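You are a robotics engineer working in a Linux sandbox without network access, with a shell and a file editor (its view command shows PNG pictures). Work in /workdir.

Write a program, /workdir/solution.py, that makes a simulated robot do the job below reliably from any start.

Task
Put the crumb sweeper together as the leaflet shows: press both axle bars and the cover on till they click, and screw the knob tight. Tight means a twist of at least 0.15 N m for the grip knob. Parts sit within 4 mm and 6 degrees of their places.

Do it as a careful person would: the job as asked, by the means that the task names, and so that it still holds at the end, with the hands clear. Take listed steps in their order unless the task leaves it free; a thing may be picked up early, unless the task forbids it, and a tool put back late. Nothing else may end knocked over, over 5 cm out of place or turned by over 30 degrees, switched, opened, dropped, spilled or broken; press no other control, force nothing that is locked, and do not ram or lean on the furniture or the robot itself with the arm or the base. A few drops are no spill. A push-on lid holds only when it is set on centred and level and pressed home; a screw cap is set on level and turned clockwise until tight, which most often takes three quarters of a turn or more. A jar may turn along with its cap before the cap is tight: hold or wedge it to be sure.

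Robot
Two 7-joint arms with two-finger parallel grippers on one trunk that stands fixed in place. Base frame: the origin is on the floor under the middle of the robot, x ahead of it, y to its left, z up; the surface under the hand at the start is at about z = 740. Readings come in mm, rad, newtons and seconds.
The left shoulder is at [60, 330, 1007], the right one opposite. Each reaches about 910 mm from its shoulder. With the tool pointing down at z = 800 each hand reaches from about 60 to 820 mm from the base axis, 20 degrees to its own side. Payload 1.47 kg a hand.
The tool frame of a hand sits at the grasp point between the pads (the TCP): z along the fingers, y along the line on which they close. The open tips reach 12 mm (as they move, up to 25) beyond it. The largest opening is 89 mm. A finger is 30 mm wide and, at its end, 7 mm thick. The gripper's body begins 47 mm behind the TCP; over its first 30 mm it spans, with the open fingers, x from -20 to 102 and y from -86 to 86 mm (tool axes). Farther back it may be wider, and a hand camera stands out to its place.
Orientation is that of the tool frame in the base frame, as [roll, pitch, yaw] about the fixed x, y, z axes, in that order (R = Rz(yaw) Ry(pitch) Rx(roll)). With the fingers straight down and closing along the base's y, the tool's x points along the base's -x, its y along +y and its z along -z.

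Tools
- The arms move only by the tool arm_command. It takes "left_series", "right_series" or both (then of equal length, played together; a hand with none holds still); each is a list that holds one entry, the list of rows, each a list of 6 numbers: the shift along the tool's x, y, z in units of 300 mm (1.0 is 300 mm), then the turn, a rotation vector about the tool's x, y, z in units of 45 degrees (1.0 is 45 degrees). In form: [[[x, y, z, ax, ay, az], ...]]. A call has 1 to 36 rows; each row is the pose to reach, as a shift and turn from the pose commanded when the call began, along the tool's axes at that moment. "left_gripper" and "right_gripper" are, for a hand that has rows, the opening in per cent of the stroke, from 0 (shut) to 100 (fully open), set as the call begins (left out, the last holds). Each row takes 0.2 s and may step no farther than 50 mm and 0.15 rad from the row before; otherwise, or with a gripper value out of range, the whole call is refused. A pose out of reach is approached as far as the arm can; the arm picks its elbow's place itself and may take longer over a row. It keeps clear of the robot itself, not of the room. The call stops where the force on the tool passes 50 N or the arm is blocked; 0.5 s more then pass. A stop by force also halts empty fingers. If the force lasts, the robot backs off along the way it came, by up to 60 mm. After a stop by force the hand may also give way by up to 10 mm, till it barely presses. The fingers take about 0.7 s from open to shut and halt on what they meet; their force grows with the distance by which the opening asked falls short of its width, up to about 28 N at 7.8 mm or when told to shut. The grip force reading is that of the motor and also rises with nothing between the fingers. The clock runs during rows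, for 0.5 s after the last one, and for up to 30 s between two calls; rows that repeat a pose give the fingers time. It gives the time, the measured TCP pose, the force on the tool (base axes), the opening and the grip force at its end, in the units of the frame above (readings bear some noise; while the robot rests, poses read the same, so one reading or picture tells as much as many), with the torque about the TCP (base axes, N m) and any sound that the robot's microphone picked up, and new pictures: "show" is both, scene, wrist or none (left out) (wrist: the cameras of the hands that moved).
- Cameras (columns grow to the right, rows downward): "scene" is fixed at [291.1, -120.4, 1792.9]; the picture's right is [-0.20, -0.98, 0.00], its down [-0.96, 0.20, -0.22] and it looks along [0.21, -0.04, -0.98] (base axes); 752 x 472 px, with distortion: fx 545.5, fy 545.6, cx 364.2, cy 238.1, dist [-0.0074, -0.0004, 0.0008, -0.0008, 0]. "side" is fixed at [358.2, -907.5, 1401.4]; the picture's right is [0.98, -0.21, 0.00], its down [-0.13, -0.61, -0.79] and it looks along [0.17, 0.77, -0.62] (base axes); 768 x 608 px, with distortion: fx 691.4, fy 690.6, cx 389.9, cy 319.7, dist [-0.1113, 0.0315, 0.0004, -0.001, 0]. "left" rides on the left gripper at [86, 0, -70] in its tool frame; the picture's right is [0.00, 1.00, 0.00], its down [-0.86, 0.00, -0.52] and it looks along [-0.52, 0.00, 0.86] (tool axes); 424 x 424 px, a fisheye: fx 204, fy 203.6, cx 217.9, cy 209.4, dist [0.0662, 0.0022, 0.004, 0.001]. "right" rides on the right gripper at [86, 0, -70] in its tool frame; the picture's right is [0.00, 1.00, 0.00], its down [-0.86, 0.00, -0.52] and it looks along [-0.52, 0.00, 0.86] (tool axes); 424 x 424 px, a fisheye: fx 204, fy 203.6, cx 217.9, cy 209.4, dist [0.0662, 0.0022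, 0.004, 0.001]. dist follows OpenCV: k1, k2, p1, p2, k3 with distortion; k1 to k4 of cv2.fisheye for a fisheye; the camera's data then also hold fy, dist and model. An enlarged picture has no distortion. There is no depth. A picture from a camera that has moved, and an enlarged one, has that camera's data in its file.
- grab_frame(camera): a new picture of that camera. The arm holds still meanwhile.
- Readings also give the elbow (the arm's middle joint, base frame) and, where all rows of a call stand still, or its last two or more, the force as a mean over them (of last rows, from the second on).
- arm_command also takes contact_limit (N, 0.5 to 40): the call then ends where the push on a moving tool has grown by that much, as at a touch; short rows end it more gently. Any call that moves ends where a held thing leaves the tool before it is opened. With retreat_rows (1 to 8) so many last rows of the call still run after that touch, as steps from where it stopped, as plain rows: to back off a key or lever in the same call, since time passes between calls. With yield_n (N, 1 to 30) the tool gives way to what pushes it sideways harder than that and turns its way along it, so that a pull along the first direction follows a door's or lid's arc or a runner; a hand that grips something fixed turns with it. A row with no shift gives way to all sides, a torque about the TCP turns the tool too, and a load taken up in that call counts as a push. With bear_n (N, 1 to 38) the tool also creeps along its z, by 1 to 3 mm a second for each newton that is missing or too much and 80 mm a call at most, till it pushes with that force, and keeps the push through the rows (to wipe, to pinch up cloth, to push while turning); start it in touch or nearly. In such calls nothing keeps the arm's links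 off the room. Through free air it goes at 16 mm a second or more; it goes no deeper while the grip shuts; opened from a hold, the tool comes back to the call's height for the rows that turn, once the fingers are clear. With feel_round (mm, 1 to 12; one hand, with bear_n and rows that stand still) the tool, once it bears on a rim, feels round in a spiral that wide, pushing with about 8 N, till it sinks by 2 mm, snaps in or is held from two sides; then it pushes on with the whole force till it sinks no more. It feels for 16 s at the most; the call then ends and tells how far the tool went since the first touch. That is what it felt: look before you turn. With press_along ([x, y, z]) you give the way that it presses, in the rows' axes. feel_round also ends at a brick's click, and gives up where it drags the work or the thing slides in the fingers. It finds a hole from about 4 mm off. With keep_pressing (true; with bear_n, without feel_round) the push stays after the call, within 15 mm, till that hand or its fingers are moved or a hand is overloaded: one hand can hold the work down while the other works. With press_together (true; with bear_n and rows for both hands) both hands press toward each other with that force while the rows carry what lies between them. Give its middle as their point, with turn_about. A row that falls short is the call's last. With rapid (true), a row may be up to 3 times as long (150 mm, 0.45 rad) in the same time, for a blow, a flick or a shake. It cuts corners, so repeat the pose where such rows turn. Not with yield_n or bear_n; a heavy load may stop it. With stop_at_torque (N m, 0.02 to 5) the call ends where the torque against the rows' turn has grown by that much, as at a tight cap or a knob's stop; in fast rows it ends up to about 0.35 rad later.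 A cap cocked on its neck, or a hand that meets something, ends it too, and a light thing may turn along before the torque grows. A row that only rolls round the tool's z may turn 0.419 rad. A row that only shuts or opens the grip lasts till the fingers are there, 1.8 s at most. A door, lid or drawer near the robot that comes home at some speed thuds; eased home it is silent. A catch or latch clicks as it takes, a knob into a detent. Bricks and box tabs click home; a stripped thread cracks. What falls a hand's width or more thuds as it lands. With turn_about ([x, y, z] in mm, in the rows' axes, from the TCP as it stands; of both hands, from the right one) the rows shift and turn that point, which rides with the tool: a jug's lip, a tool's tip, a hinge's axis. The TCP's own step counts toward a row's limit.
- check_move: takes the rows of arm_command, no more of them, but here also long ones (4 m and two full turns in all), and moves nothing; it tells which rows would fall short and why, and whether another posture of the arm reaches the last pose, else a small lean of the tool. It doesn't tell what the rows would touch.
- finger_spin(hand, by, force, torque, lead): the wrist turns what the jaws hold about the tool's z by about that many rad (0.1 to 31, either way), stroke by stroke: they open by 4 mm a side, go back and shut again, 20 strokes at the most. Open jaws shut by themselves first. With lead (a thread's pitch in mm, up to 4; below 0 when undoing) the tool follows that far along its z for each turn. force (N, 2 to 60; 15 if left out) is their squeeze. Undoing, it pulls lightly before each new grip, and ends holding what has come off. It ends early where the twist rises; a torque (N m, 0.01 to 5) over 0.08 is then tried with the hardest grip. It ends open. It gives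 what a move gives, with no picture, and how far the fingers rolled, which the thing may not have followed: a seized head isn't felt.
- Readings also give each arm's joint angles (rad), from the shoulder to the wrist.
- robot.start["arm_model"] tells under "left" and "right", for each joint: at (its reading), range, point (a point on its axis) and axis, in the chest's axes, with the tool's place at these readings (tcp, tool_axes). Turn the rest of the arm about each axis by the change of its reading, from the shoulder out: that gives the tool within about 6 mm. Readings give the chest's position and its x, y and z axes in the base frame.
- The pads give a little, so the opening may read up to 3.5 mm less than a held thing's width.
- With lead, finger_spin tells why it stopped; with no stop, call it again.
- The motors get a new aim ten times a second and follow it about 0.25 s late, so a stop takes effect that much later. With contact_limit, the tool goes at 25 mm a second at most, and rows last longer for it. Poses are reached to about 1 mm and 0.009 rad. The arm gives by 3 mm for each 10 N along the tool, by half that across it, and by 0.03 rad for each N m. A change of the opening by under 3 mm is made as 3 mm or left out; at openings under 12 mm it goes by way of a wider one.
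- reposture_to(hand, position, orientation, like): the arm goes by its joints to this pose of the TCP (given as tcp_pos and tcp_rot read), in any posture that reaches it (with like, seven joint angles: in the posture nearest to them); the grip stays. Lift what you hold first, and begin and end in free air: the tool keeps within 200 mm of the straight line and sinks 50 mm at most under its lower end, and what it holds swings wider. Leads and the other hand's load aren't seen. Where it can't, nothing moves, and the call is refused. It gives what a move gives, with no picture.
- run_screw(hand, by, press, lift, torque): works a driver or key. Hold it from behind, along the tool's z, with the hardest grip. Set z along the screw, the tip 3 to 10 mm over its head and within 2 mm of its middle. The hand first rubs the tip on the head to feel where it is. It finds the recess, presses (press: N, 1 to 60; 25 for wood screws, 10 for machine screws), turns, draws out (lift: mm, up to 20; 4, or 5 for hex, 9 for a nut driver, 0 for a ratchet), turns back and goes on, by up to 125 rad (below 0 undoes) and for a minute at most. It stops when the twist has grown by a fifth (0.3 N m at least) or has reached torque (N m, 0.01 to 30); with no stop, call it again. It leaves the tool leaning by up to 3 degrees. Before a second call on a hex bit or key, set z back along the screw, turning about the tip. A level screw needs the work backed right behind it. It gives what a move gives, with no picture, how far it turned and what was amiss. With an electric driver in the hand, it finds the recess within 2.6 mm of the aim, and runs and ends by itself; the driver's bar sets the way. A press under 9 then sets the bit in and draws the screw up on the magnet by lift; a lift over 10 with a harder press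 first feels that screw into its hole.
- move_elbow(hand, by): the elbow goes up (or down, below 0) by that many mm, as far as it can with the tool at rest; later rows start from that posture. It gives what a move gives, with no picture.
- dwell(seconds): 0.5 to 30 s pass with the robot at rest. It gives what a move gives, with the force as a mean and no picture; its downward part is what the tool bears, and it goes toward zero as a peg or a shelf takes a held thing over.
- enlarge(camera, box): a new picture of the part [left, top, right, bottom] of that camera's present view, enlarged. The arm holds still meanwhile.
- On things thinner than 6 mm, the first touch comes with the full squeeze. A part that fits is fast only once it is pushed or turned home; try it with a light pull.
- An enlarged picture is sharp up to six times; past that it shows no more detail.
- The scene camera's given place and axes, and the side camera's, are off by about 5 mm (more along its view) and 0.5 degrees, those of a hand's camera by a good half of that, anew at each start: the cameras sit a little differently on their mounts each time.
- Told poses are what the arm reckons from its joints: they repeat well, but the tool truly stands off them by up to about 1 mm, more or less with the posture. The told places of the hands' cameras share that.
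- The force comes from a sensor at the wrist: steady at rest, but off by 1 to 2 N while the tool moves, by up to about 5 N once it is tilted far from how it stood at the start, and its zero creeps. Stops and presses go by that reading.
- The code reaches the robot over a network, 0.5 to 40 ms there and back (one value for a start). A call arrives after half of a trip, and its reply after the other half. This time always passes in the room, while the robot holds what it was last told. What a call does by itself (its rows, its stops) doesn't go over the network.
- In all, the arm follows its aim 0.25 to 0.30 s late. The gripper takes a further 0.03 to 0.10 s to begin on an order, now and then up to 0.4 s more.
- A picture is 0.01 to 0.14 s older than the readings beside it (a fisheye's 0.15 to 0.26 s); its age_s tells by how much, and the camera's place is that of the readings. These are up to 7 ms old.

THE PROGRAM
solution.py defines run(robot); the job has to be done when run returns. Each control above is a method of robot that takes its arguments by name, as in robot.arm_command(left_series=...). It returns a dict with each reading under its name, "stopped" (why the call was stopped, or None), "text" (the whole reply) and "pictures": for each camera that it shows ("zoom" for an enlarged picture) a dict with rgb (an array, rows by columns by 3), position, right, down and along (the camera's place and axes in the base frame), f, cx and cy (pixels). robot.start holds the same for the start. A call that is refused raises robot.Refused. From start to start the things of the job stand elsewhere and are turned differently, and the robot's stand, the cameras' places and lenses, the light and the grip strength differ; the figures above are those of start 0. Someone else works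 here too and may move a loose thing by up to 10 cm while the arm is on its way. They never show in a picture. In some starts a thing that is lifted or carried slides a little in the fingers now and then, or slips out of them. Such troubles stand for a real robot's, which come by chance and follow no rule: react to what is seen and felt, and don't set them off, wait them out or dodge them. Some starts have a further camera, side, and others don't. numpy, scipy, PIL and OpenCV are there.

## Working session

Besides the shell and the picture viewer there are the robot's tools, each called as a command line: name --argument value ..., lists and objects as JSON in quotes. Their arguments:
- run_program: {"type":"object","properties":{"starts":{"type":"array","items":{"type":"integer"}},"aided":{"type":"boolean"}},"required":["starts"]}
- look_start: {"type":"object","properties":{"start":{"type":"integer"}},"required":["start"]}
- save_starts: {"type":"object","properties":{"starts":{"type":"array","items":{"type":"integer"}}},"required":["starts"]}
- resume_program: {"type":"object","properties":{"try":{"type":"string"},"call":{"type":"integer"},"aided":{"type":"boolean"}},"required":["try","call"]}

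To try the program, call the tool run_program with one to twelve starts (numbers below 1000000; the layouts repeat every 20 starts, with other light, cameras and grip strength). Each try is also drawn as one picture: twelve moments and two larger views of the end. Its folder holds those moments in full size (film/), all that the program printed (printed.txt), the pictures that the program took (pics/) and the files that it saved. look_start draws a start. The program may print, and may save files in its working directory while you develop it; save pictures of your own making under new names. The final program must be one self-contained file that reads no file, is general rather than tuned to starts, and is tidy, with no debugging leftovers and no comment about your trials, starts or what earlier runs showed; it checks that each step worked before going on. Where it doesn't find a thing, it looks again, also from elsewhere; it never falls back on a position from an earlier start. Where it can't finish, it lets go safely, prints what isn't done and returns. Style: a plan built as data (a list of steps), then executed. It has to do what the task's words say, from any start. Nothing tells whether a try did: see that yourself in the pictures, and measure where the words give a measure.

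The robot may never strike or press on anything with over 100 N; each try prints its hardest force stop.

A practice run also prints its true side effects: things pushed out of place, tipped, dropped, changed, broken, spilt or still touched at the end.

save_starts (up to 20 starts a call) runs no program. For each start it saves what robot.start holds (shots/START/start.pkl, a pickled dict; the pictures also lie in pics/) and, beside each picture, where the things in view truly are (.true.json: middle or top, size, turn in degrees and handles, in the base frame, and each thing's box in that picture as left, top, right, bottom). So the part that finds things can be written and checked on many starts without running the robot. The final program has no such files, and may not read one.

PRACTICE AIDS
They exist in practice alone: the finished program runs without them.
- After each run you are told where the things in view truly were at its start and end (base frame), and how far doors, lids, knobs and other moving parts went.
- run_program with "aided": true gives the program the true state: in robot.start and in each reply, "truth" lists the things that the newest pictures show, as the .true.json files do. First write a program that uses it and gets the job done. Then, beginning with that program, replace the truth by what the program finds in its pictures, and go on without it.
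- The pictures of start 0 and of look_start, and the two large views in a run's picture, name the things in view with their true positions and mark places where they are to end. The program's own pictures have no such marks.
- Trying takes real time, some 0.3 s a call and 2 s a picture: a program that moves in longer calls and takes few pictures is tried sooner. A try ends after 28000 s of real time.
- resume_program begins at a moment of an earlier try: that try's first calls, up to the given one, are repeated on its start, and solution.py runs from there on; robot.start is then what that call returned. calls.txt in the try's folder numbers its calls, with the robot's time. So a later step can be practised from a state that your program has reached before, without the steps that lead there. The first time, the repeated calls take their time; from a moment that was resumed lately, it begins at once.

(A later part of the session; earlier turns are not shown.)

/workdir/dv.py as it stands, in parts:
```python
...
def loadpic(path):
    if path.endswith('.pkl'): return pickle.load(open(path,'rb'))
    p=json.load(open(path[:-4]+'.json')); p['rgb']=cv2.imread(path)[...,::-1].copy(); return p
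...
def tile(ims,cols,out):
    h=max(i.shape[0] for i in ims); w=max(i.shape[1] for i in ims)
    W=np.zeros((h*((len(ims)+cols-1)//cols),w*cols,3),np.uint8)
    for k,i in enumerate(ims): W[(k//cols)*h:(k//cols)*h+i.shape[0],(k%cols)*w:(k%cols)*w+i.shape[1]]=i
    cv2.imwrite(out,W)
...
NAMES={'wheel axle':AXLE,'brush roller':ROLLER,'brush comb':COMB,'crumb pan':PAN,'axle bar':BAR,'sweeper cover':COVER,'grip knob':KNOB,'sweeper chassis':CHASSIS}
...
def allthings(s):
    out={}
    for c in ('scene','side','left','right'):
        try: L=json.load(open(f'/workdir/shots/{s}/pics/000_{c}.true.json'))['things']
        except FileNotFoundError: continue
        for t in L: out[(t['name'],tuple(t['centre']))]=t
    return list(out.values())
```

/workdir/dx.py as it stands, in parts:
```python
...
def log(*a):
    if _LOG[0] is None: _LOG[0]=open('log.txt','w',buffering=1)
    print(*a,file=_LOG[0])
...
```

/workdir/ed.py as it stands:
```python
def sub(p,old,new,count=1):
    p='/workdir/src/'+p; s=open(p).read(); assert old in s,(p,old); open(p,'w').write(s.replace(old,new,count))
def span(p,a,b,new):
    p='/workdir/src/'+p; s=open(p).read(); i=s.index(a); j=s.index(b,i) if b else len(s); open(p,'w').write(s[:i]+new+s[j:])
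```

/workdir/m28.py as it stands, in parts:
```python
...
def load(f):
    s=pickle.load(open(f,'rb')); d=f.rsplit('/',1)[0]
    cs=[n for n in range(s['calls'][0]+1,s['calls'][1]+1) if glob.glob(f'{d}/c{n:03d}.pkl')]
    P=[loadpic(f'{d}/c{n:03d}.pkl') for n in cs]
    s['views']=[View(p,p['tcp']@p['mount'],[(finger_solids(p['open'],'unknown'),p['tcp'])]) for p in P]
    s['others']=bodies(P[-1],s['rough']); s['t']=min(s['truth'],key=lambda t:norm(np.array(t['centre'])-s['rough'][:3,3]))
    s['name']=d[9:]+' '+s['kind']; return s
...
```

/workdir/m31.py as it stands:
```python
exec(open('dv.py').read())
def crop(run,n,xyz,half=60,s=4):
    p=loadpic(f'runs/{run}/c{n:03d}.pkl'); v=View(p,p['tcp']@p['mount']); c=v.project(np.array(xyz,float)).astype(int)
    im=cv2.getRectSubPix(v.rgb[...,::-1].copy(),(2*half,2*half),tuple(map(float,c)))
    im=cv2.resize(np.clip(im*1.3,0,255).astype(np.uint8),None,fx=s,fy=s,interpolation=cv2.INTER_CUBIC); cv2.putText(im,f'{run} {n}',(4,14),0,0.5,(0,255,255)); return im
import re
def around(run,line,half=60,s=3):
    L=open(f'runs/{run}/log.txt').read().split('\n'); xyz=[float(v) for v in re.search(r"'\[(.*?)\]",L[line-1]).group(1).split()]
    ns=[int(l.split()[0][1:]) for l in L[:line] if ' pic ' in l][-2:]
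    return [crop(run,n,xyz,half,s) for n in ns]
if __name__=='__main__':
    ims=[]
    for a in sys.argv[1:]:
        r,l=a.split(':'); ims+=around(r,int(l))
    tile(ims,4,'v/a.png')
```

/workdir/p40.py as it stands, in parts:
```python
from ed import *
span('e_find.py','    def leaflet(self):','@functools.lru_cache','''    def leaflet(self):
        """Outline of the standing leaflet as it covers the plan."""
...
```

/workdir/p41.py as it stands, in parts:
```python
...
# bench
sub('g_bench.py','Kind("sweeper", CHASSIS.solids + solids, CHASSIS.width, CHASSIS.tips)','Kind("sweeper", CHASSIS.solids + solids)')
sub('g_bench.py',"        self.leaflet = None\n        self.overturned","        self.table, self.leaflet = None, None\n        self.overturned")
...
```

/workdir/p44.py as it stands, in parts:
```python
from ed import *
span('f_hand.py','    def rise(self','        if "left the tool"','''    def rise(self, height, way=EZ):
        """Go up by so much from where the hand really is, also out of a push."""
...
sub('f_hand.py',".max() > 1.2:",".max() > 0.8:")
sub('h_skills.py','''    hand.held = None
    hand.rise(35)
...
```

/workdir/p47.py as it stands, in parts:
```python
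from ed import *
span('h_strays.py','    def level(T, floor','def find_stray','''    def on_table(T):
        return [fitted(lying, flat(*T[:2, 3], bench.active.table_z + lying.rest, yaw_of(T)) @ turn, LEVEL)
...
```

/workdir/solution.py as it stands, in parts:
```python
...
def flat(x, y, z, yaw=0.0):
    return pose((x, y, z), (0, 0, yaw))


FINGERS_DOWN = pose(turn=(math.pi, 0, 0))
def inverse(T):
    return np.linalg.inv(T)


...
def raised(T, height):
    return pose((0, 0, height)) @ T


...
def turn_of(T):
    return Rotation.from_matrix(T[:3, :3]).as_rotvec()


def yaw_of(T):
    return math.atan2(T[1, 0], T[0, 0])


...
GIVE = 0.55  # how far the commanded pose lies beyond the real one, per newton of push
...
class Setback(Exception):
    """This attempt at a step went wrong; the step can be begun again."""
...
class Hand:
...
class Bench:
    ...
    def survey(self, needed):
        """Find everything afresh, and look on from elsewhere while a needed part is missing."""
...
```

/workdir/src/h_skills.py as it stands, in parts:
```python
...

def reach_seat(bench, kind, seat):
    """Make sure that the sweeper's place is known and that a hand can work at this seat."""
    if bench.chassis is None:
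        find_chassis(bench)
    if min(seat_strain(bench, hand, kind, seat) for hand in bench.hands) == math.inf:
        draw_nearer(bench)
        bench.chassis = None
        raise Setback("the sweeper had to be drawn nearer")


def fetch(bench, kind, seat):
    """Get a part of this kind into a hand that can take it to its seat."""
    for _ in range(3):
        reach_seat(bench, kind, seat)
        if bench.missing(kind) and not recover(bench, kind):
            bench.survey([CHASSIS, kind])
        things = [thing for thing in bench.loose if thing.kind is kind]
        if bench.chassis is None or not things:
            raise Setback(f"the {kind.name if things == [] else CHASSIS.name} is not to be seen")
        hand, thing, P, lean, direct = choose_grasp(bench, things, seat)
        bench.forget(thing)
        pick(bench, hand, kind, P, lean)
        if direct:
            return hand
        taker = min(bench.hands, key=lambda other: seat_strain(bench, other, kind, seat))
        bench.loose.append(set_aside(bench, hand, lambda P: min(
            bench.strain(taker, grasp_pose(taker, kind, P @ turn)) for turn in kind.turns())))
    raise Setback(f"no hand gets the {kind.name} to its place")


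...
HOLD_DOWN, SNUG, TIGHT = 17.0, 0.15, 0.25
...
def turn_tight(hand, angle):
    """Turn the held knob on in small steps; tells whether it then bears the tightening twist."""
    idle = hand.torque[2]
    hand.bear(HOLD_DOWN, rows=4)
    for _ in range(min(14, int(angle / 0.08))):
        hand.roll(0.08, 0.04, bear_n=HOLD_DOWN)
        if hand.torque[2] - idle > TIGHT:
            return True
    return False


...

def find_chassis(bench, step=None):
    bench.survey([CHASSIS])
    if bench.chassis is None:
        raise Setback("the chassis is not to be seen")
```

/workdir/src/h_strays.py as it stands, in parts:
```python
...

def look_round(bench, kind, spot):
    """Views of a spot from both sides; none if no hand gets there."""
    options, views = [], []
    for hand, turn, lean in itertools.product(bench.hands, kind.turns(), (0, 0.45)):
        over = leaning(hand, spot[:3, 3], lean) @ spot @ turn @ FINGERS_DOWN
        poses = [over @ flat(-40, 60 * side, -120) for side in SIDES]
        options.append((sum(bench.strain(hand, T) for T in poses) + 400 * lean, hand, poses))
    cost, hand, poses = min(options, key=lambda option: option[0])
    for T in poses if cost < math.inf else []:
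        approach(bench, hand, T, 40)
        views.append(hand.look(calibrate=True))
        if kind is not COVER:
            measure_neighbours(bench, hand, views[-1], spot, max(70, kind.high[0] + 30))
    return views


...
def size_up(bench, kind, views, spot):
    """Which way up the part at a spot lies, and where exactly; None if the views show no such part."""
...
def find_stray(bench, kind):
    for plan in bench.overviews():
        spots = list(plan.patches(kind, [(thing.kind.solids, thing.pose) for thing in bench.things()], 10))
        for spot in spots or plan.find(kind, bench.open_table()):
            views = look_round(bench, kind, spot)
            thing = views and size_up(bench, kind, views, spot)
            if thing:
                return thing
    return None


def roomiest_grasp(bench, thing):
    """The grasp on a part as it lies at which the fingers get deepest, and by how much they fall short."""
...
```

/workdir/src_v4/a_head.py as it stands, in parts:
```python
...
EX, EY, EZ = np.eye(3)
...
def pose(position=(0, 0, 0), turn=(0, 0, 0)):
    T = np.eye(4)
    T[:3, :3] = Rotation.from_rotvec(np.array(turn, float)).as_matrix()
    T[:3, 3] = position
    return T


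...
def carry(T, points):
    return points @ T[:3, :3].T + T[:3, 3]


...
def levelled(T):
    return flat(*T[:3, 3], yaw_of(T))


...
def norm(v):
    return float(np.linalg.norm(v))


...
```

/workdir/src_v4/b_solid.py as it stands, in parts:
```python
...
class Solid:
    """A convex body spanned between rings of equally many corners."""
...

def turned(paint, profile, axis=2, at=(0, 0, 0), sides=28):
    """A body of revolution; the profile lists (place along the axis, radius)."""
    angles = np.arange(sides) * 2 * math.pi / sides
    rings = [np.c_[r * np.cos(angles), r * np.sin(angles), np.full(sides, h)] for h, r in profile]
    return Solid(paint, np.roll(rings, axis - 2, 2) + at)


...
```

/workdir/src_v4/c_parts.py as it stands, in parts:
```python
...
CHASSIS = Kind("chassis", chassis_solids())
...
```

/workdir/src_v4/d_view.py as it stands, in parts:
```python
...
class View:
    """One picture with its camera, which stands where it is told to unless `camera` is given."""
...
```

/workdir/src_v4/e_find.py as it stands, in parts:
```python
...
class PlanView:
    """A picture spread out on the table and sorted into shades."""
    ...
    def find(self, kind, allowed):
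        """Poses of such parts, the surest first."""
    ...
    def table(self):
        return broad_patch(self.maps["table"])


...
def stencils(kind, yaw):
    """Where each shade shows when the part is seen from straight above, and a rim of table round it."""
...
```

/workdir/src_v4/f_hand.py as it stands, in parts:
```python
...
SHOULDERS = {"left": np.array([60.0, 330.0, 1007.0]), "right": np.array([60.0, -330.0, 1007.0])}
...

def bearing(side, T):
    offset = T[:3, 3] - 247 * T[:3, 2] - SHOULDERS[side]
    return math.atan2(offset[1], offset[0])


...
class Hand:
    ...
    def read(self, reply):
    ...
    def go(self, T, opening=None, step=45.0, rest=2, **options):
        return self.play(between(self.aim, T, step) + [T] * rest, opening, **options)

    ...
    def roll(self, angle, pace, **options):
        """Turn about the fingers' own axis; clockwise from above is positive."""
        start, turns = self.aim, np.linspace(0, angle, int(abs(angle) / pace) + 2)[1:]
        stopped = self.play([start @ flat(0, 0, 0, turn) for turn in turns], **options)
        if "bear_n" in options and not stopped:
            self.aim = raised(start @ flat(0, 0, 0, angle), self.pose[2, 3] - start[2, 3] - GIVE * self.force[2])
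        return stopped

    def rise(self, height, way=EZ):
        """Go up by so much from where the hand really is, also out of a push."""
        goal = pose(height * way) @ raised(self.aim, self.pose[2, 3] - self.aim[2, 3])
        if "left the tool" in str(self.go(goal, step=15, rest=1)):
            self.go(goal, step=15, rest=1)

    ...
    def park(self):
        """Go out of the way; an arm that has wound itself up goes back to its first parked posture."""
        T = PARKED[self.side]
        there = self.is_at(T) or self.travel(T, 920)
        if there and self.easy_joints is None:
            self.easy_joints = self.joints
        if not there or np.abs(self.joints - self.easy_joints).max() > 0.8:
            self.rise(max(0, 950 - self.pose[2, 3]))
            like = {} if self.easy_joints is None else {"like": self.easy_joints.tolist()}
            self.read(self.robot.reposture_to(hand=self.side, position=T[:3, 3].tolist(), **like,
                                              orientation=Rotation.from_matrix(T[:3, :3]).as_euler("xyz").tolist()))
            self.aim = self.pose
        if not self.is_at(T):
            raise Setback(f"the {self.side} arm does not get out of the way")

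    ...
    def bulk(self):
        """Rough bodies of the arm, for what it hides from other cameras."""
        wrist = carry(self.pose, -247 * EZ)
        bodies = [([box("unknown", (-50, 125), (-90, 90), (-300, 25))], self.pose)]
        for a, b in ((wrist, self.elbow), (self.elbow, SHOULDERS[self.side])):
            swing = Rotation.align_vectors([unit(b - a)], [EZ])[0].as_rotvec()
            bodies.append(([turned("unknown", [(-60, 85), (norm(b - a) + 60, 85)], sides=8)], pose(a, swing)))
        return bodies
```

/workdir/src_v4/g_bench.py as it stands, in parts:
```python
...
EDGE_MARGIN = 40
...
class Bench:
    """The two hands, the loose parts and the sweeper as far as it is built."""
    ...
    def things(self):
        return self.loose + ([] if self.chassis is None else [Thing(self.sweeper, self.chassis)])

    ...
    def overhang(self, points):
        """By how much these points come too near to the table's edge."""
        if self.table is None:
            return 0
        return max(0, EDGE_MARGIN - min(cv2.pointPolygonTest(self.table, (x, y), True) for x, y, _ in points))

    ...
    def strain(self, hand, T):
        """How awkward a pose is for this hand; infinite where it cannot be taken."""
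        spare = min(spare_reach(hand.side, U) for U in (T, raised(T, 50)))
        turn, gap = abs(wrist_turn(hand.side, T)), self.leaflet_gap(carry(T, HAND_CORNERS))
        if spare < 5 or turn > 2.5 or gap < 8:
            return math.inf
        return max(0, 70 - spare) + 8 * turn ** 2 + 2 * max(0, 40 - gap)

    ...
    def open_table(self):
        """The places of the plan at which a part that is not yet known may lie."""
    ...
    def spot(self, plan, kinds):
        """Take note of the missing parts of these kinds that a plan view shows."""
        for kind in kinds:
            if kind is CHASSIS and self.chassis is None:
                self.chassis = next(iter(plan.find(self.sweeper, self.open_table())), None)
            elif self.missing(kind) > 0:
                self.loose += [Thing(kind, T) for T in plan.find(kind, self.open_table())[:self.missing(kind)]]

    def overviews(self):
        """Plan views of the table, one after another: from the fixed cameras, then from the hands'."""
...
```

```bash
cd /workdir && sed -n '120,144p' runs/028_start14/log.txt | cut -c1-170; python3 - <<'E'
exec(open('m31.py').read().split("if __name__")[0])
import re
L=open('runs/028_start14/log.txt').read().split('\n')
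ims=[]
for line in (126,132,137):
    ns=[int(l.split()[0][1:]) for l in L[:line] if ' pic ' in l and 'look_round' in l][-2:]
    for n in ns:
        p=loadpic(f'runs/028_start14/c{n:03d}.pkl'); im=p['rgb'][...,::-1].copy(); cv2.putText(im,str(n),(4,14),0,0.5,(0,255,255)); ims.append(im)
tile(ims,4,'v/a.png')
E
```

```text
#86 pic side overviews<find_stray<recover
#87 186s travel<approach<look_round r [316.90 185.40 870.20] yaw 90.53 tilt 0.15 F [ 0.3  0.3 -0.1] T [-0.04  0.03  0.02] o 40.0 q7 -0.45
SHORT 3.661266623905204 True
#88 pic right look<look_round<find_stray
#89 188s travel<approach<look_round r [200.70 185.40 870.30] yaw 90.07 tilt 0.03 F [0.4 0.  0. ] T [0.   0.05 0.02] o 40.0 q7 -0.23
#90 pic right look<look_round<find_stray
STRAY wheel axle None truth ([420.0, 20.0, 749.0], 45)
#91 194s travel<park<use r [379.80 -520.50 998.30] yaw -60.22 tilt 0.09 F [ 0.2 -0.1 -0.2] T [0.01 0.02 0.01] o 40.0 q7 0.75
#92 199s travel<approach<look_round l [192.00 152.70 869.90] yaw -73.28 tilt 0.19 F [ 0.2  0.  -0.3] T [0.01 0.02 0.01] o 39.6 q7 -0.08
#93 pic left look<look_round<find_stray
#94 201s travel<approach<look_round l [307.30 187.10 869.80] yaw -73.28 tilt 0.19 F [ 0.  -0.3 -0.2] T [0.06 0.   0.  ] o 39.6 q7 -0.38
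#95 pic left look<look_round<find_stray
STRAY wheel axle None truth ([420.0, 20.0, 749.0], 45)
#96 204s travel<approach<look_round l [347.00 8.10 869.70] yaw -45.26 tilt 0.15 F [0.2 0.1 0. ] T [-0.01  0.01  0.01] o 39.6 q7 0.04
#97 pic left look<look_round<find_stray
#98 206s travel<approach<look_round l [433.30 93.20 870.00] yaw -45.38 tilt 0.15 F [ 0.  -0.4 -0.2] T [0.07 0.   0.  ] o 39.6 q7 -0.27
#99 pic left look<look_round<find_stray
STRAY wheel axle ('up', '[420.02 19.43 749.05] yaw 134.63 tilt 0.01', 'room 52') truth ([420.0, 20.0, 749.0], 45)
== PICK wheel axle right lean 0
#100 212s travel<park<use l [380.40 519.60 1000.30] yaw 59.99 tilt 0.12 F [ 0.3 -0.1 -0.3] T [0.04 0.03 0.  ] o 39.6 q7 0.89
#101 216s travel<approach<pick r [419.60 19.60 818.90] yaw -45.78 tilt 0.35 F [0.5 0.2 0.4] T [-0.02  0.06  0.01] o 28.1 q7 1.59
#102 pic right look<sight<pick
      fit fit_on_table [430.18 22.69 749.62] yaw -40.48 tilt 0.00 sup 0.37 n 144
SETBACK the wheel axle is not where it was
#103 218s rise<free_hand<run r [419.70 19.40 848.60] yaw -45.32 tilt 0.27 F [ 0.4 -0.1 -0.3] T [0.02 0.03 0.01] o 28.1 q7 1.58
```

View /workdir/v/a.png

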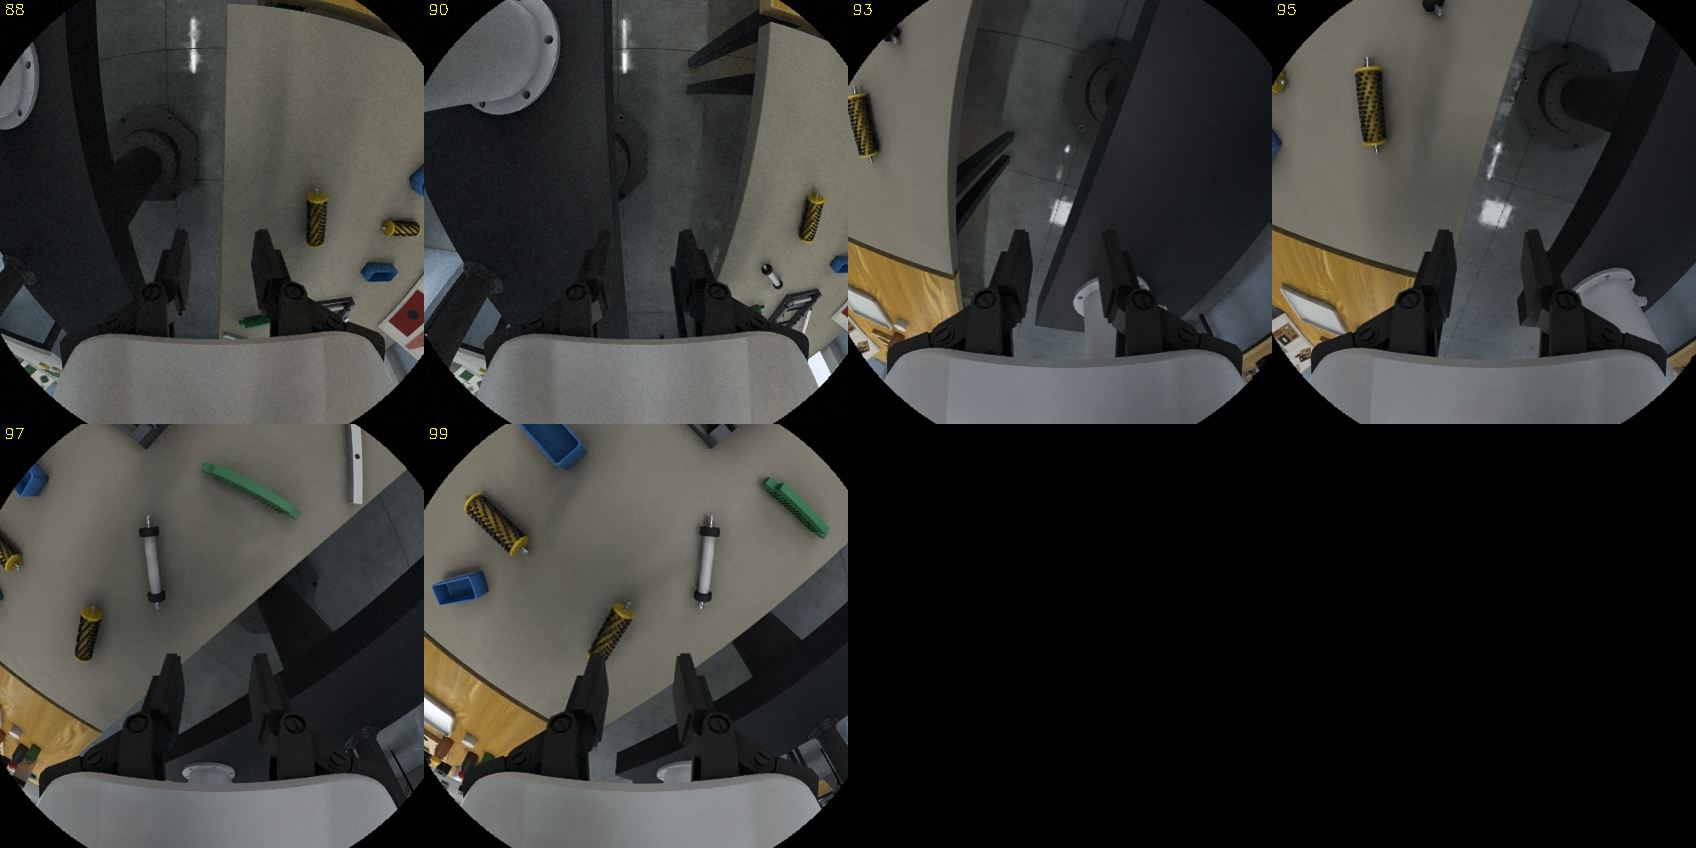

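```bash
cd /workdir && sed -n '470,484p' runs/028_start7/log.txt | cut -c1-220; ls shots | tr '\n' ' '; cat > m38.py <<'E'
from dv import *
for s in sorted(map(int,__import__('os').listdir('shots')))[:40]:
    st=pickle.load(open(f'shots/{s}/start.pkl','rb'))
    class R: start=st
    b=Bench(R,[])
    arms=[x for h in b.hands for x in h.bulk()]
    t=PlanView(View(st['pictures']['scene'])).table()
    d=[cv2.pointPolygonTest(t,tuple(map(float,q['centre'][:2])),True) for q in allthings(s) if q['name'] in NAMES]
    print(s,t.min(0),t.max(0),'min inside %.0f'%min(d))
E
python3 m38.py
```

```text
#327 552s pick<pick<stand_up r [380.60 160.80 779.60] yaw 44.81 tilt 0.09 F [ 0.4 -0.2  0. ] T [ 0.03  0.07 -0.01] o 28.1 q7 0.26
#328 554s lower<grasp<pick r [380.30 160.50 768.80] yaw 44.81 tilt 0.09 F [-0.4  0.  -0.1] T [ 0.01 -0.06  0.  ] o 28.1 q7 0.26
#329 555s grip<grasp<pick r [380.30 160.50 768.70] yaw 44.81 tilt 0.09 F [-0.4  0.  -0.1] T [ 0.   -0.06  0.  ] o 10.0 q7 0.26
#330 556s grasp<pick<pick r [380.40 160.70 788.30] yaw 44.81 tilt 0.09 F [ 0.1 -0.1 -0.3] T [ 0.01  0.01 -0.01] o 10.0 q7 0.26
#331 560s travel<convey<set_down r [368.20 172.60 787.70] yaw 44.69 tilt 48.91 F [-0.1 -0.7  0.2] T [0.08 0.01 0.08] o 10.0 q7 0.73
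#332 562s lower<set_down<stand_up r [367.90 172.70 769.40] yaw 44.69 tilt 48.91 F [-0.3 -0.4  0.1] T [ 0.06 -0.01  0.07] o 10.0 q7 0.74
#333 563s grip<release<set_down r [367.90 172.70 769.50] yaw 44.69 tilt 48.91 F [-0.2 -0.4  0.2] T [0.05 0.   0.06] o 15.9 q7 0.74
#334 565s rise<release<set_down r [349.10 191.20 792.50] yaw 44.69 tilt 48.68 F [-0.1 -0.5  0.1] T [0.05 0.   0.05] o 15.9 q7 0.92
#335 566s travel<park<use r [349.20 191.10 792.30] yaw 44.81 tilt 48.68 F [-0.1 -0.4  0. ] T [0.04 0.   0.06] o 15.9 q7 0.92
SHORT 741.4520483483744 False
#336 567s rise<park<use r [349.20 191.10 792.40] yaw 44.81 tilt 48.68 F [-0.2 -0.4  0.1] T [ 0.04 -0.01  0.06] o 15.9 q7 0.92
#337 569s park<use<overviews r [379.60 -520.40 999.30] yaw -60.10 tilt 0.25 F [-0.4  0.1  0. ] T [-0.01 -0.04 -0.01] o 15.9 q7 0.72
#338 pic scene overviews<find_stray<recover
#339 pic side overviews<find_stray<recover
#340 574s travel<approach<look_round r [404.70 73.90 871.90] yaw 44.58 tilt 0.39 F [-0.1 -0.3 -0.1] T [ 0.05 -0.02 -0.01] o 40.0 q7 0.08
0 1 10 11 12 13 14 15 16 17 18 19 2 3 4 5 6 7 8 9 0 [ 262. -680.] [958. 320.] min inside 69
1 [ 180. -540.] [934. 418.] min inside 46
2 [ 272. -628.] [958. 518.] min inside 16
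3 [ 334. -680.] [958. 456.] min inside 1
4 [ 314. -452.] [958. 462.] min inside -17
5 [ 322. -680.] [958. 358.] min inside -10
6 [ 214. -680.] [918. 446.] min inside 56
7 [ 272. -680.] [958. 500.] min inside 47
8 [ 320. -628.] [958. 414.] min inside 37
9 [ 220. -680.] [932. 458.] min inside 47
10 [ 366. -680.] [958. 400.] min inside 32
11 [ 266. -570.] [958. 372.] min inside 60
12 [ 322. -680.] [958. 306.] min inside 76
13 [ 322. -680.] [898. 456.] min inside 65
14 [ 320. -680.] [958. 364.] min inside 80
15 [ 260. -514.] [958. 358.] min inside 48
16 [ 216. -508.] [930. 458.] min inside 45
17 [ 264. -680.] [958. 366.] min inside 34
18 [ 248. -496.] [958. 512.] min inside 69
19 [ 226. -680.] [930. 454.] min inside 30
```

```bash
cd /workdir && cat > e9.py <<'E'

def run(robot):
    h=Hand(robot,'right'); print(h.joints, h.elbow, robot.start['left_tcp_pos'])
    def chk(name,T):
        U=inverse(h.aim)@T
        r=robot.check_move(right_series=[[[*map(float,U[:3,3]/300),*map(float,turn_of(U)/(math.pi/4))]]])
        print(name,r['text'][:500])
    chk('up30',raised(h.aim,30)); chk('up120',raised(h.aim,120))
    lev=flat(*h.aim[:3,3],yaw_of(h.aim))@FINGERS_DOWN
    chk('level',lev); chk('level up',raised(lev,60))
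    r=robot.arm_command(right_series=[[[*map(float,(inverse(h.aim)@raised(h.aim,15*k))[:3,3]/300),0,0,0] for k in (1,2,3,4)]])
    print(r['text'][:900])
E
cat src/*.py e9.py > solution.py; python3 -c "
import pickle;m=pickle.load(open('/workdir/shots/0/start.pkl','rb'))['arm_model']['right'];print([(j['range']) for j in (m['joints'] if 'joints' in m else [])] or m)"
```

```text
{'at': [1.53851, -0.61505, -1.09589, 2.08305, -0.54838, 1.40098, -2.50961], 'range': [[-3.05433, 3.05433], [-2.02458, 2.05949], [-3.05433, 3.05433], [-0.05236, 3.15905], [-3.05433, 3.05433], [-1.65806, 3.10669], [-3.05433, 3.05433]], 'point': [[60.0, -330.0, 0.0], [60.0, -330.0, 0.0], [54.5, -499.0, 239.3], [101.8, -480.9, 253.2], [406.9, -307.1, 260.0], [406.9, -307.1, 260.0], [468.1, -262.2, 162.9]], 'axis': [[0.0, 0.0, 1.0], [-0.9995, 0.0323, 0.0], [-0.0186, -0.5766, 0.8168], [-0.4335, 0.7408, 0.5131], [0.7944, 0.583, -0.1705], [-0.5917, 0.8061, -0.0007], [-0.0008, -0.0014, -1.0]], 'slides': [False, False, False, False, False, False, False], 'tcp': [468.0, -262.4, 13.1], 'tool_axes': [[-1.0, -0.0012, 0.0008], [-0.0012, 1.0, -0.0014], [-0.0008, -0.0014, -1.0]]}
```

resume_program --try "028_start7" --call 334

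```text
start 7: the program ran to its end; ended at 566 s after 5 calls; force stops 0; side effects: none; picture: runs/030_start7/film.png
truly, at the start (base frame, mm): sweeper chassis middle [510.0, 27.0, 754.0], turned 180.0 degrees; wheel axle middle [386.0, 189.0, 749.0], turned -126.0 degrees; brush roller middle [593.0, 123.0, 752.0], turned -90.0 degrees; crumb pan middle [690.0, 283.0, 752.0], turned -25.0 degrees; wheel axle middle [581.0, 251.0, 749.0], turned -52.0 degrees; brush roller middle [439.0, 368.0, 752.0], turned -141.0 degrees; crumb pan middle [571.0, -81.0, 752.0], turned 45.0 degrees; brush comb middle [566.0, 378.0, 751.0], turned 53.0 degrees; axle bar middle [377.0, -17.0, 745.0], turned -89.0 degrees; axle bar middle [319.0, 10.0, 745.0], turned -90.0 degrees; sweeper cover middle [589.0, -239.0, 762.0], turned 157.0 degrees; grip knob middle [340.0, -212.0, 757.0], turned 92.0 degrees
truly, at the end (base frame, mm): sweeper chassis middle [511.0, 26.0, 754.0], turned 180.0 degrees; wheel axle middle [588.0, 26.0, 749.0], turned 180.0 degrees; brush roller middle [531.0, 25.0, 752.0], turned 180.0 degrees; crumb pan middle [462.0, 27.0, 755.0], turned 180.0 degrees; wheel axle middle [434.0, 27.0, 749.0], turned 180.0 degrees; brush roller middle [493.0, 27.0, 752.0], turned 180.0 degrees; crumb pan middle [560.0, 25.0, 755.0], turned 0.0 degrees; brush comb middle [512.0, 26.0, 758.0], turned 0.0 degrees; axle bar middle [377.0, -17.0, 745.0], turned -89.0 degrees; axle bar middle [391.0, 150.0, 745.0], turned -135.0 degrees; sweeper cover middle [589.0, -239.0, 762.0], turned 157.0 degrees; grip knob middle [340.0, -212.0, 757.0], turned 92.0 degrees; toothpick pot middle [380.0, 865.0, 770.0], turned -90.0 degrees; white dish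 middle [585.0, 795.0, 748.0], turned -90.0 degrees
[ 0.986  1.136  0.67   1.082 -1.203  1.803  0.92 ] [ 188.9  -76.  1093. ] [380.5, 519.9, 1000.9]
up30 right hand would fall short: row 1 (row 1: the arm would meet the other arm; short by 30.0 mm and 0.0 rad; no clear posture reaches the last pose from here; it does with the tool turned by [0.192, 0.192, 0.0] rad about the base axes)
up120 right hand would fall short: row 1 (row 1: the arm would meet the other arm; short by 120.0 mm and 0.0 rad; another posture of the arm reaches the last pose)
level every row is in reach
level up every row is in reach
time: 566.3
left_tcp_pos: [380.5, 519.9, 1001.0]
left_tcp_rot: [3.136, -0.002, 1.049]
left_contact_force: [0.1, -0.3, -0.2]
left_torque: [0.04, 0.02, 0.0]
left_opening: 52.1
left_grasp_force: 0.2
left_joint angles: [-0.593, -0.353, 0.049, 2.295, 0.023, 1.196, 0.494]
left_elbow: [19.0, 299.1, 1299.9]
right_tcp_pos: [349.2, 191.3, 792.3]
right_tcp_rot: [2.291, -0.002, 0.782]
right_contact_force: [-0.1, -0.6, 0.3]
right_torque: [0.07, 0.02, 0.06]
right_opening: 15.9
right_grasp_force: 0.0
right_joint angles: [0.986, 1.136, 0.67, 1.082, -1.203, 1.803, 0.92]
right_elbow: [188.9, -76.0, 1093.0]
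right hand out of reach, approached as far as the arm can: row 1 (row 1: the arm would meet the other arm; short by 15.0 mm and 0.0 rad)
right joints allow a turn about the tool's z of: [0.0, -4.014]
chest position: [0.1, 0.1, 1007.0]
chest axes: [[1.0, 0.0, 0.0], [0.0, 1.0, 0.0], [0.0, 0.0, 1.0]]
```

```bash
cd /workdir && python3 - <<'E'
from ed import *
sub('f_hand.py','''            self.rise(max(0, 950 - self.pose[2, 3]))
''','''            self.go(raised(levelled(self.aim), max(0, 950 - self.aim[2, 3])) @ FINGERS_DOWN)
''')
sub('f_hand.py','''def bearing(side, T):
    offset = T[:3, 3] - 247 * T[:3, 2] - SHOULDERS[side]
''','''def wrist_of(T):
    return carry(T, -247 * EZ)


def bearing(side, T):
    offset = wrist_of(T) - SHOULDERS[side]
''')
sub('f_hand.py','''    offset = T[:3, 3] - 247 * T[:3, 2] - SHOULDERS[side]
    along''','''    offset = wrist_of(T) - SHOULDERS[side]
    along''')
sub('f_hand.py','''        wrist = carry(self.pose, -247 * EZ)
        bodies''','''        bodies''')
sub('f_hand.py','''((wrist, self.elbow), (self''','''((wrist_of(self.pose), self.elbow), (self''')
sub('g_bench.py','''        if spare < 5 or turn > 2.5 or gap < 8:
''','''        cramped = any(norm(wrist_of(T) - shoulder) < 205 for shoulder in SHOULDERS.values())
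        if spare < 5 or turn > 2.5 or gap < 8 or cramped:
''')
sub('h_strays.py','''        for spot in spots or plan.find(kind, bench.open_table()):
            views = look_round(bench, kind, spot)
''','''        for spot in spots or plan.find(kind, bench.open_table()):
            views = bench.overhang([spot[:3, 3]]) < EDGE_MARGIN + 30 and look_round(bench, kind, spot)
''')
E
grep -n "def find_stray" -A12 src/h_strays.py; cat src/*.py | awk 'length>120' | head; cat src/*.py > /tmp/f.py; python3 -m pyflakes /tmp/f.py 2>&1 | head; python3 - <<'E'
import re,ast
s=open('/tmp/f.py').read()
t=ast.parse(s)
names=set()
for n in ast.walk(t):
    if isinstance(n,(ast.FunctionDef,ast.ClassDef)): names.add(n.name)
    if isinstance(n,ast.Assign):
        for x in ast.walk(ast.Tuple(n.targets,ast.Load())):
            if isinstance(x,ast.Name): names.add(x.id)
            if isinstance(x,ast.Attribute): names.add(x.attr)
    if isinstance(n,ast.arg): names.add(n.arg)
for n in sorted(names):
    if len(re.findall(r'\b'+n+r'\b',s))<2: print('unused',n)
E
```

```text
89:def find_stray(bench, kind):
90-    for plan in bench.overviews():
91-        spots = list(plan.patches(kind, [(thing.kind.solids, thing.pose) for thing in bench.things()], 10))
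92-        for spot in spots or plan.find(kind, bench.open_table()):
93-            views = bench.overhang([spot[:3, 3]]) < EDGE_MARGIN + 30 and look_round(bench, kind, spot)
94-            thing = views and size_up(bench, kind, views, spot)
95-            if thing:
96-                return thing
97-    return None
98-
99-
100-def roomiest_grasp(bench, thing):
101-    """The grasp on a part as it lies at which the fingers get deepest, and by how much they fall short."""
            cover = [np.maximum(cv2.filter2D(self.maps[shade], -1, mask / mask.sum(), borderType=cv2.BORDER_CONSTANT), 0)
python3.13: No module named pyflakes
```

```bash
cd /workdir && python3 - <<'E'
from ed import *
span('h_strays.py','def find_stray(','def roomiest_grasp(','''def find_stray(bench, kind):
    """Look closely at each spot on the table that may be the missing part, until one is."""
    for plan in bench.overviews():
        patches = plan.patches(kind, [(thing.kind.solids, thing.pose) for thing in bench.things()], 10)
        spots = [patch for patch in patches if bench.overhang([patch[:3, 3]]) < EDGE_MARGIN + 30]
        for spot in spots or plan.find(kind, bench.open_table()):
            views = look_round(bench, kind, spot)
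            thing = views and size_up(bench, kind, views, spot)
            if thing:
                return thing
    return None


''')
sub('e_find.py','''            cover = [np.maximum(cv2.filter2D(self.maps[shade], -1, mask / mask.sum(), borderType=cv2.BORDER_CONSTANT), 0)
                     for shade, mask in stencils(kind, yaw).items()]
            score = np.prod(cover, 0) ** (2 / len(cover)) * allowed
''','''            shares = [cv2.filter2D(self.maps[shade], -1, mask / mask.sum(), borderType=cv2.BORDER_CONSTANT)
                      for shade, mask in stencils(kind, yaw).items()]
            score = np.prod(np.maximum(shares, 0), 0) ** (2 / len(shares)) * allowed
''')
E
tail -42 runs/029_start148/log.txt | cut -c1-190
```

```text
      fit knob_height [-0.20 -0.10 49.56] yaw -0.00 tilt 0.23 sup 0.69 n 107
#360 540s tighten<run<run r [561.50 -116.70 828.00] yaw -102.79 tilt 0.19 F [0.2 0.  0.3] T [0.   0.04 0.  ] o 55.1 q7 2.03
#361 543s roll<tighten<run r [561.30 -116.70 828.20] yaw 149.20 tilt 0.30 F [ 0.4 -0.1  0.1] T [ 0.    0.07 -0.01] o 55.1 q7 -2.08
#362 544s settle<tighten<run r [561.10 -117.20 828.10] yaw 148.91 tilt 0.30 F [0.  0.  0.3] T [-0.01  0.02  0.  ] o 55.1 q7 -2.08
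#363 546s grip<tighten<run r [560.90 -117.30 828.10] yaw 148.91 tilt 0.09 F [0.3 0.  0.6] T [0.01 0.19 0.  ] o 44.0 q7 -2.08
#364 547s tighten<run<run r [560.80 -117.90 828.20] yaw 148.91 tilt 0.15 F [0.3 1.  0.5] T [ 0.01  0.21 -0.04] o 44.0 q7 -2.08
#365 548s bear<run_down<tighten r [562.80 -117.50 828.00] yaw 148.91 tilt 0.52 F [-4.1 -1.6 16.6] T [-0.13  0.27 -0.01] o 44.0 q7 -2.07
#366 555s roll<run_down<tighten r [563.60 -118.60 826.70] yaw -103.08 tilt 0.34 F [-2.5 -1.7 15.7] T [-0.1   0.32  0.03] o 44.0 q7 2.02
#367 556s rise<tighten<run r [561.90 -118.80 826.70] yaw -103.08 tilt 0.34 F [1.9 0.1 3. ] T [ 0.    0.13 -0.01] o 44.0 q7 2.03
#368 557s grip<tighten<run r [561.00 -118.60 824.80] yaw -103.13 tilt 0.24 F [0.3 0.  0.2] T [0.   0.06 0.  ] o 55.1 q7 2.02
#369 pic right look<knob_height<tighten
      fit measure_sweeper [561.95 -117.03 739.17] yaw 85.80 tilt 0.02 sup 0.85 n 245
      fit knob_height [-0.23 -0.11 48.54] yaw -0.00 tilt 0.27 sup 0.65 n 110
#370 558s tighten<run<run r [562.40 -116.50 826.90] yaw -103.13 tilt 0.21 F [0.2 0.1 0.2] T [-0.02  0.04  0.  ] o 55.1 q7 2.03
#371 561s roll<tighten<run r [561.60 -117.60 826.60] yaw 149.20 tilt 0.11 F [0.1 0.  0.4] T [ 0.    0.01 -0.01] o 55.1 q7 -2.08
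#372 562s settle<tighten<run r [561.60 -117.40 826.80] yaw 148.91 tilt 0.15 F [0.3 0.  0.2] T [0.   0.04 0.  ] o 55.1 q7 -2.07
#373 564s grip<tighten<run r [561.60 -117.40 826.90] yaw 148.91 tilt 0.15 F [0.4 0.  0.4] T [0.   0.06 0.  ] o 43.5 q7 -2.07
#374 565s tighten<run<run r [561.50 -118.00 826.90] yaw 148.91 tilt 0.15 F [0.2 0.9 0.4] T [0.02 0.03 0.  ] o 43.5 q7 -2.08
#375 566s bear<run_down<tighten r [562.60 -117.80 826.90] yaw 148.80 tilt 0.30 F [-4.  -1.5 16.3] T [-0.1   0.28 -0.01] o 43.5 q7 -2.07
#376 569s roll<run_down<tighten r [563.60 -118.40 826.50] yaw 50.19 tilt 0.45 F [-1.1 -1.1  1.7] T [0.   0.06 0.  ] o 43.5 q7 -0.47 STOP row 14 the torque grew by the amount asked; the comma
#377 570s rise<tighten<run r [564.00 -117.80 826.50] yaw 50.31 tilt 0.45 F [-0.1 -1.1  0.4] T [-0.03  0.03  0.  ] o 43.5 q7 -0.47
#378 571s grip<tighten<run r [564.00 -117.80 826.50] yaw 50.19 tilt 0.45 F [0.2 0.  0. ] T [0.   0.05 0.  ] o 55.1 q7 -0.47
#379 pic right look<knob_height<tighten
      fit measure_sweeper [563.18 -119.02 738.99] yaw 93.29 tilt 0.03 sup 0.84 n 182
      fit knob_height [0.15 -0.09 48.33] yaw 0.00 tilt 0.17 sup 0.70 n 106
#380 573s tighten<run<run r [564.10 -117.80 827.50] yaw 50.19 tilt 0.24 F [0.1 0.  0.2] T [-0.01  0.03 -0.01] o 55.1 q7 -0.47
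#381 574s roll<tighten<run r [564.00 -118.10 827.30] yaw 149.03 tilt 0.18 F [0.4 0.  0.2] T [ 0.    0.06 -0.02] o 55.1 q7 -2.06
#382 575s settle<tighten<run r [564.10 -118.70 828.00] yaw 148.68 tilt 0.17 F [0.2 0.  0.2] T [-0.01  0.03  0.  ] o 55.1 q7 -2.06
#383 577s settle<tighten<run r [563.00 -118.30 828.20] yaw 148.68 tilt 0.17 F [ 0.3 -0.1  0.2] T [0.   0.05 0.  ] o 55.1 q7 -2.06
#384 578s grip<tighten<run r [562.50 -118.10 828.50] yaw 148.68 tilt 0.24 F [ 2.  -0.2  2.6] T [-0.02  0.1   0.  ] o 43.2 q7 -2.06
#385 579s tighten<run<run r [560.70 -118.10 828.30] yaw 148.68 tilt 0.21 F [ 2.  -0.1  2.9] T [-0.03  0.09  0.  ] o 43.2 q7 -2.06
#386 581s bear<turn_tight<tighten r [561.90 -117.50 828.50] yaw 148.68 tilt 0.25 F [-1.8 -1.9 17.3] T [-0.15  0.27 -0.01] o 43.2 q7 -2.06
#387 582s roll<turn_tight<tighten r [561.90 -117.50 828.40] yaw 145.02 tilt 0.30 F [-1.4 -1.7 15.5] T [-0.11  0.08  0.25] o 43.2 q7 -2.00
#388 583s roll<turn_tight<tighten r [562.80 -116.80 828.20] yaw 140.43 tilt 0.30 F [-1.1 -1.4 16.9] T [-0.11  0.1   0.37] o 43.2 q7 -1.92
#389 584s rise<tighten<run r [559.90 -117.40 828.30] yaw 139.69 tilt 0.12 F [0.6 0.6 0.9] T [-0.02 -0.18  0.02] o 43.2 q7 -1.91
#390 585s grip<tighten<run r [560.70 -117.80 827.80] yaw 139.69 tilt 0.12 F [0.4 0.  0.5] T [ 0.    0.07 -0.01] o 55.6 q7 -1.92
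#391 586s rise<tighten<run r [560.20 -118.00 847.90] yaw 139.69 tilt 0.12 F [0.1 0.1 0.3] T [-0.02  0.02 -0.01] o 55.9 q7 -1.92
#392 pic right look<knob_height<tighten
      fit measure_sweeper [560.46 -118.15 738.83] yaw 90.30 tilt 0.04 sup 0.96 n 160
      fit knob_height [-0.01 0.11 48.40] yaw 0.00 tilt 0.10 sup 0.77 n 95
#393 594s travel<park<use r [380.20 -520.40 999.00] yaw -59.93 tilt 0.24 F [0.2 0.1 0.4] T [-0.02  0.04  0.  ] o 55.6 q7 0.51
END real 1096 s
```

```bash
cd /workdir && cat > e9.py <<'E'

def run(robot):
    h=Hand(robot,'right'); h.aim=raised(h.aim,-GIVE*h.force[2])
    for k in range(16):
        f=17 if k<6 else 30
        r=h.read(robot.arm_command(right_series=[[[0,0,0,0,0,.05/.785],[0,0,0,0,0,.1/.785],[0,0,0,0,0,.1/.785]]],bear_n=f))
        print(k,f,h.torque[2],round(h.force[2]),round(math.degrees(yaw_of(h.pose)),1),r.get('heard'),r['stopped'])
E
cat src/*.py e9.py > solution.py
```

```text
(no output)
```

resume_program --try "029_start148" --call 388

```text
start 148: the program ran to its end; ended at 602 s after 16 calls; force stops 0; side effects: sw cover is still touched; sw knob is still touched; picture: runs/031_start148/film.png
truly, at the start (base frame, mm): sweeper chassis middle [552.0, -123.0, 754.0], turned -93.0 degrees; wheel axle middle [391.0, 29.0, 749.0], turned 166.0 degrees; brush roller middle [677.0, -208.0, 752.0], turned -139.0 degrees; crumb pan middle [700.0, -67.0, 752.0], turned 106.0 degrees; wheel axle middle [413.0, 141.0, 749.0], turned -67.0 degrees; brush roller middle [569.0, 171.0, 752.0], turned -80.0 degrees; crumb pan middle [736.0, 51.0, 752.0], turned 14.0 degrees; brush comb middle [658.0, 35.0, 751.0], turned -133.0 degrees; axle bar middle [377.0, -118.0, 745.0], turned -120.0 degrees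; axle bar middle [453.0, -181.0, 745.0], turned 91.0 degrees; sweeper cover middle [531.0, -412.0, 762.0], turned -80.0 degrees; grip knob middle [361.0, -249.0, 757.0], turned -5.0 degrees
truly, at the end (base frame, mm): sweeper chassis middle [566.0, -115.0, 753.0], turned -127.0 degrees; wheel axle middle [612.0, -53.0, 749.0], turned 53.0 degrees; brush roller middle [577.0, -99.0, 752.0], turned -127.0 degrees; crumb pan middle [594.0, -75.0, 755.0], turned 54.0 degrees; wheel axle middle [520.0, -178.0, 749.0], turned -127.0 degrees; brush roller middle [555.0, -131.0, 752.0], turned -126.0 degrees; crumb pan middle [537.0, -155.0, 755.0], turned 53.0 degrees; brush comb middle [566.0, -115.0, 757.0], turned -127.0 degrees; axle bar middle [533.0, -91.0, 765.0], turned -127.0 degrees; axle bar middle [599.0, -140.0, 765.0], turned 53.0 degrees; sweeper cover middle [566.0, -115.0, 778.0], turned -127.0 degrees; grip knob middle [566.0, -115.0, 806.0], turned 1.0 degrees; leaflet middle [886.0, -208.0, 873.0], turned -92.0 degrees; toothpick pot middle [430.0, 765.0, 770.0], turned -90.0 degrees; white dish middle [635.0, 695.0, 748.0], turned -90.0 degrees; soy sauce cruet middle [470.0, 850.0, 783.0], turned -90.0 degrees
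0 17 0.36 16 134.8 None None
1 17 0.4 17 129.1 None None
2 17 0.38 15 123.5 None None
3 17 0.37 15 117.5 None None
4 17 0.39 17 111.9 None None
5 17 0.36 15 106.1 None None
6 30 0.53 28 100.7 None None
7 30 0.46 26 94.9 None None
8 30 0.34 27 89.1 None None
9 30 0.27 27 83.1 None None
10 30 0.57 28 77.7 None None
11 30 0.5 26 71.9 None None
12 30 0.35 27 66.1 None None
13 30 0.23 27 60.1 None None
14 30 0.51 28 54.9 None None
15 30 0.19 22 48.4 None None
```

```bash
cd /workdir && python3 - <<'E'
from ed import *
sub('h_skills.py','''    for _ in range(min(14, int(angle / 0.08))):
        hand.roll(0.08, 0.04, bear_n=HOLD_DOWN)
''','''    for count in range(min(10, int(angle / 0.08))):
        hand.roll(0.08, 0.04, bear_n=HOLD_DOWN + count)
''')
sub('h_skills.py','''    """Turn the held knob on in small steps; tells''','''    """Turn the held knob on in small steps, pushing ever harder; tells''')
sub('h_skills.py','''{kind.name if things == [] else CHASSIS.name}''','''{CHASSIS.name if things else kind.name}''')
E
for f in src/*.py; do echo "$f: head[$(head -3 $f | cat -A | cut -c1-30 | tr '\n' '|')] tail[$(tail -1 $f | cat -A | cut -c1-30)]"; done; cat src/*.py > /tmp/f.py; awk 'length>120' /tmp/f.py; grep -n -B3 -A2 "^# ------" /tmp/f.py | cut -c1-80 | head -120
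```

```text
src/a_head.py: head["""Assembles the crumb sweeper|$|Every part is known by a small|] tail[$]
src/b_solid.py: head[$|# ----------------------------|$|] tail[$]
src/c_parts.py: head[$|$|# ----------------------------|] tail[$]
src/d_view.py: head[$|# ----------------------------|$|] tail[$]
src/e_find.py: head[$|$|# ----------------------------|] tail[    return {name: mask.astype(]
src/f_hand.py: head[$|# ----------------------------|$|] tail[        return bodies$]
src/g_bench.py: head[$|$|# ----------------------------|] tail[                return$]
src/h_skills.py: head[$|$|# ----------------------------|] tail[        raise Setback("the cha]
src/h_strays.py: head[$|$|# ----------------------------|] tail[    return False$]
src/i_plan.py: head[$|$|# ----------------------------|] tail[    print("Not done: " + ", ".]
23-QUARTER = math.pi / 2
24-
25-
26:# ---------------------------------------------------------------- poses (4 x
27-
28-def pose(position=(0, 0, 0), turn=(0, 0, 0)):
--
75-    return v / np.maximum(np.linalg.norm(v, axis=-1, keepdims=True), 1e-9)
76-
77-
78:# ---------------------------------------------------------------- solid mode
79-
80-# Rough colour of each surface; only the sense of the contrast between two of
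--
193-
194-
195-
196:# ---------------------------------------------------------------- the parts
197-
198-def slab(paint, outline, ys):
--
304-               BAR: [BAR.rolled(QUARTER, math.pi)], KNOB: [KNOB.rolled(angle
305-
306-
307:# ---------------------------------------------------------------- pictures 
308-
309-Edges = namedtuple("Edges", "points across contrast")
--
484-
485-
486-
487:# ---------------------------------------------------------------- finding t
488-
489-PLAN_STEP = 2.0
--
617-    masks["table"] = (away > 5) & (away < 13)
618-    return {name: mask.astype(np.float32) for name, mask in masks.items()}
619-
620:# ---------------------------------------------------------------- one arm a
621-
622-STROKE = 89.0
--
804-        return bodies
805-
806-
807:# ---------------------------------------------------------------- what is k
808-
809-Thing = namedtuple("Thing", "kind pose")
--
949-                return
950-
951-
952:# ---------------------------------------------------------------- taking a 
953-
954-def leaning(hand, point, lean):
--
1157-    raise Setback(f"no hand gets the {kind.name} to its place")
1158-
1159-
1160:# ---------------------------------------------------------------- putting 
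1161-
1162-BETWEEN_RAILS = (AXLE, ROLLER, COMB, PAN)
--
1235-        raise Undone(f"the {step.kind.name} did not stay in its place")
1236-
1237-
1238:# ---------------------------------------------------------------- making p
1239-
1240-COVER_SEAT, KNOB_SEAT = flat(0, 0, 15.7), flat(0, 0, 48.2)
--
1373-        raise Setback("the chassis is not to be seen")
1374-
1375-
1376:# ---------------------------------------------------------------- a part t
1377-
1378-Guess = namedtuple("Guess", "score support thing")
--
1597-    return False
1598-
1599-
1600:# ---------------------------------------------------------------- the plan
1601-
1602-# seat: the part's pose in the chassis's axes. entry: how far over it the p
```

```bash
cd /workdir && python3 - <<'E'
from ed import *
slab='''def slab(paint, outline, ys):
    return Solid(paint, [[(x, y, z) for x, z in outline] for y in ys])


'''
sub('c_parts.py',slab,'')
sub('b_solid.py','def turned(',slab+'def turned(')
fc='''def find_chassis(bench, step=None):
    bench.survey([CHASSIS])
    if bench.chassis is None:
        raise Setback("the chassis is not to be seen")
'''
sub('h_skills.py','\n\n'+fc,'')
sub('h_skills.py','def reach_seat(',fc+'\n\ndef reach_seat(')
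E
cat > final.sh <<'E'
#!/bin/bash
python3 - <<'P'
import glob
parts=[open(f).read().strip('\n') for f in sorted(glob.glob('/workdir/src/*.py'))]
s='\n\n\n'.join(parts)+'\n'
assert '\n\n\n\n' not in s and max(map(len,s.split('\n')))<=120
open('/workdir/solution.py','w').write(s); exec(compile(s,'solution.py','exec'),{}); print(len(s.split('\n')),'lines')
P
E
chmod +x final.sh; ./final.sh; rm -rf src_v5; cp -r src src_v5; cp solution.py final_v5.py; grep -n "#" solution.py | grep -v -- "-------" | cut -c1-150
```

```text
1683 lines
80:# Rough colour of each surface; only the sense of the contrast between two of them is used.
491:# Bounds of log brightness, log(red / green) and log(blue / green), each against the table's.
622:GIVE = 0.55  # how far the commanded pose lies beyond the real one, per newton of push
1293:            bench.overturned = BAR  # a bar looks the same upside down, but does not click that way
1380:# A part that has rolled over is turned back by its ends: their span, and how far in the fingers may go.
1561:        # The hand has to lean across the line of the forearm, or the wrist would pass through straight.
1601:# seat: the part's pose in the chassis's axes. entry: how far over it the part is still free.
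1602:# home: how near to it the part must sink. slack: how far it is lifted to free the fingers.
```

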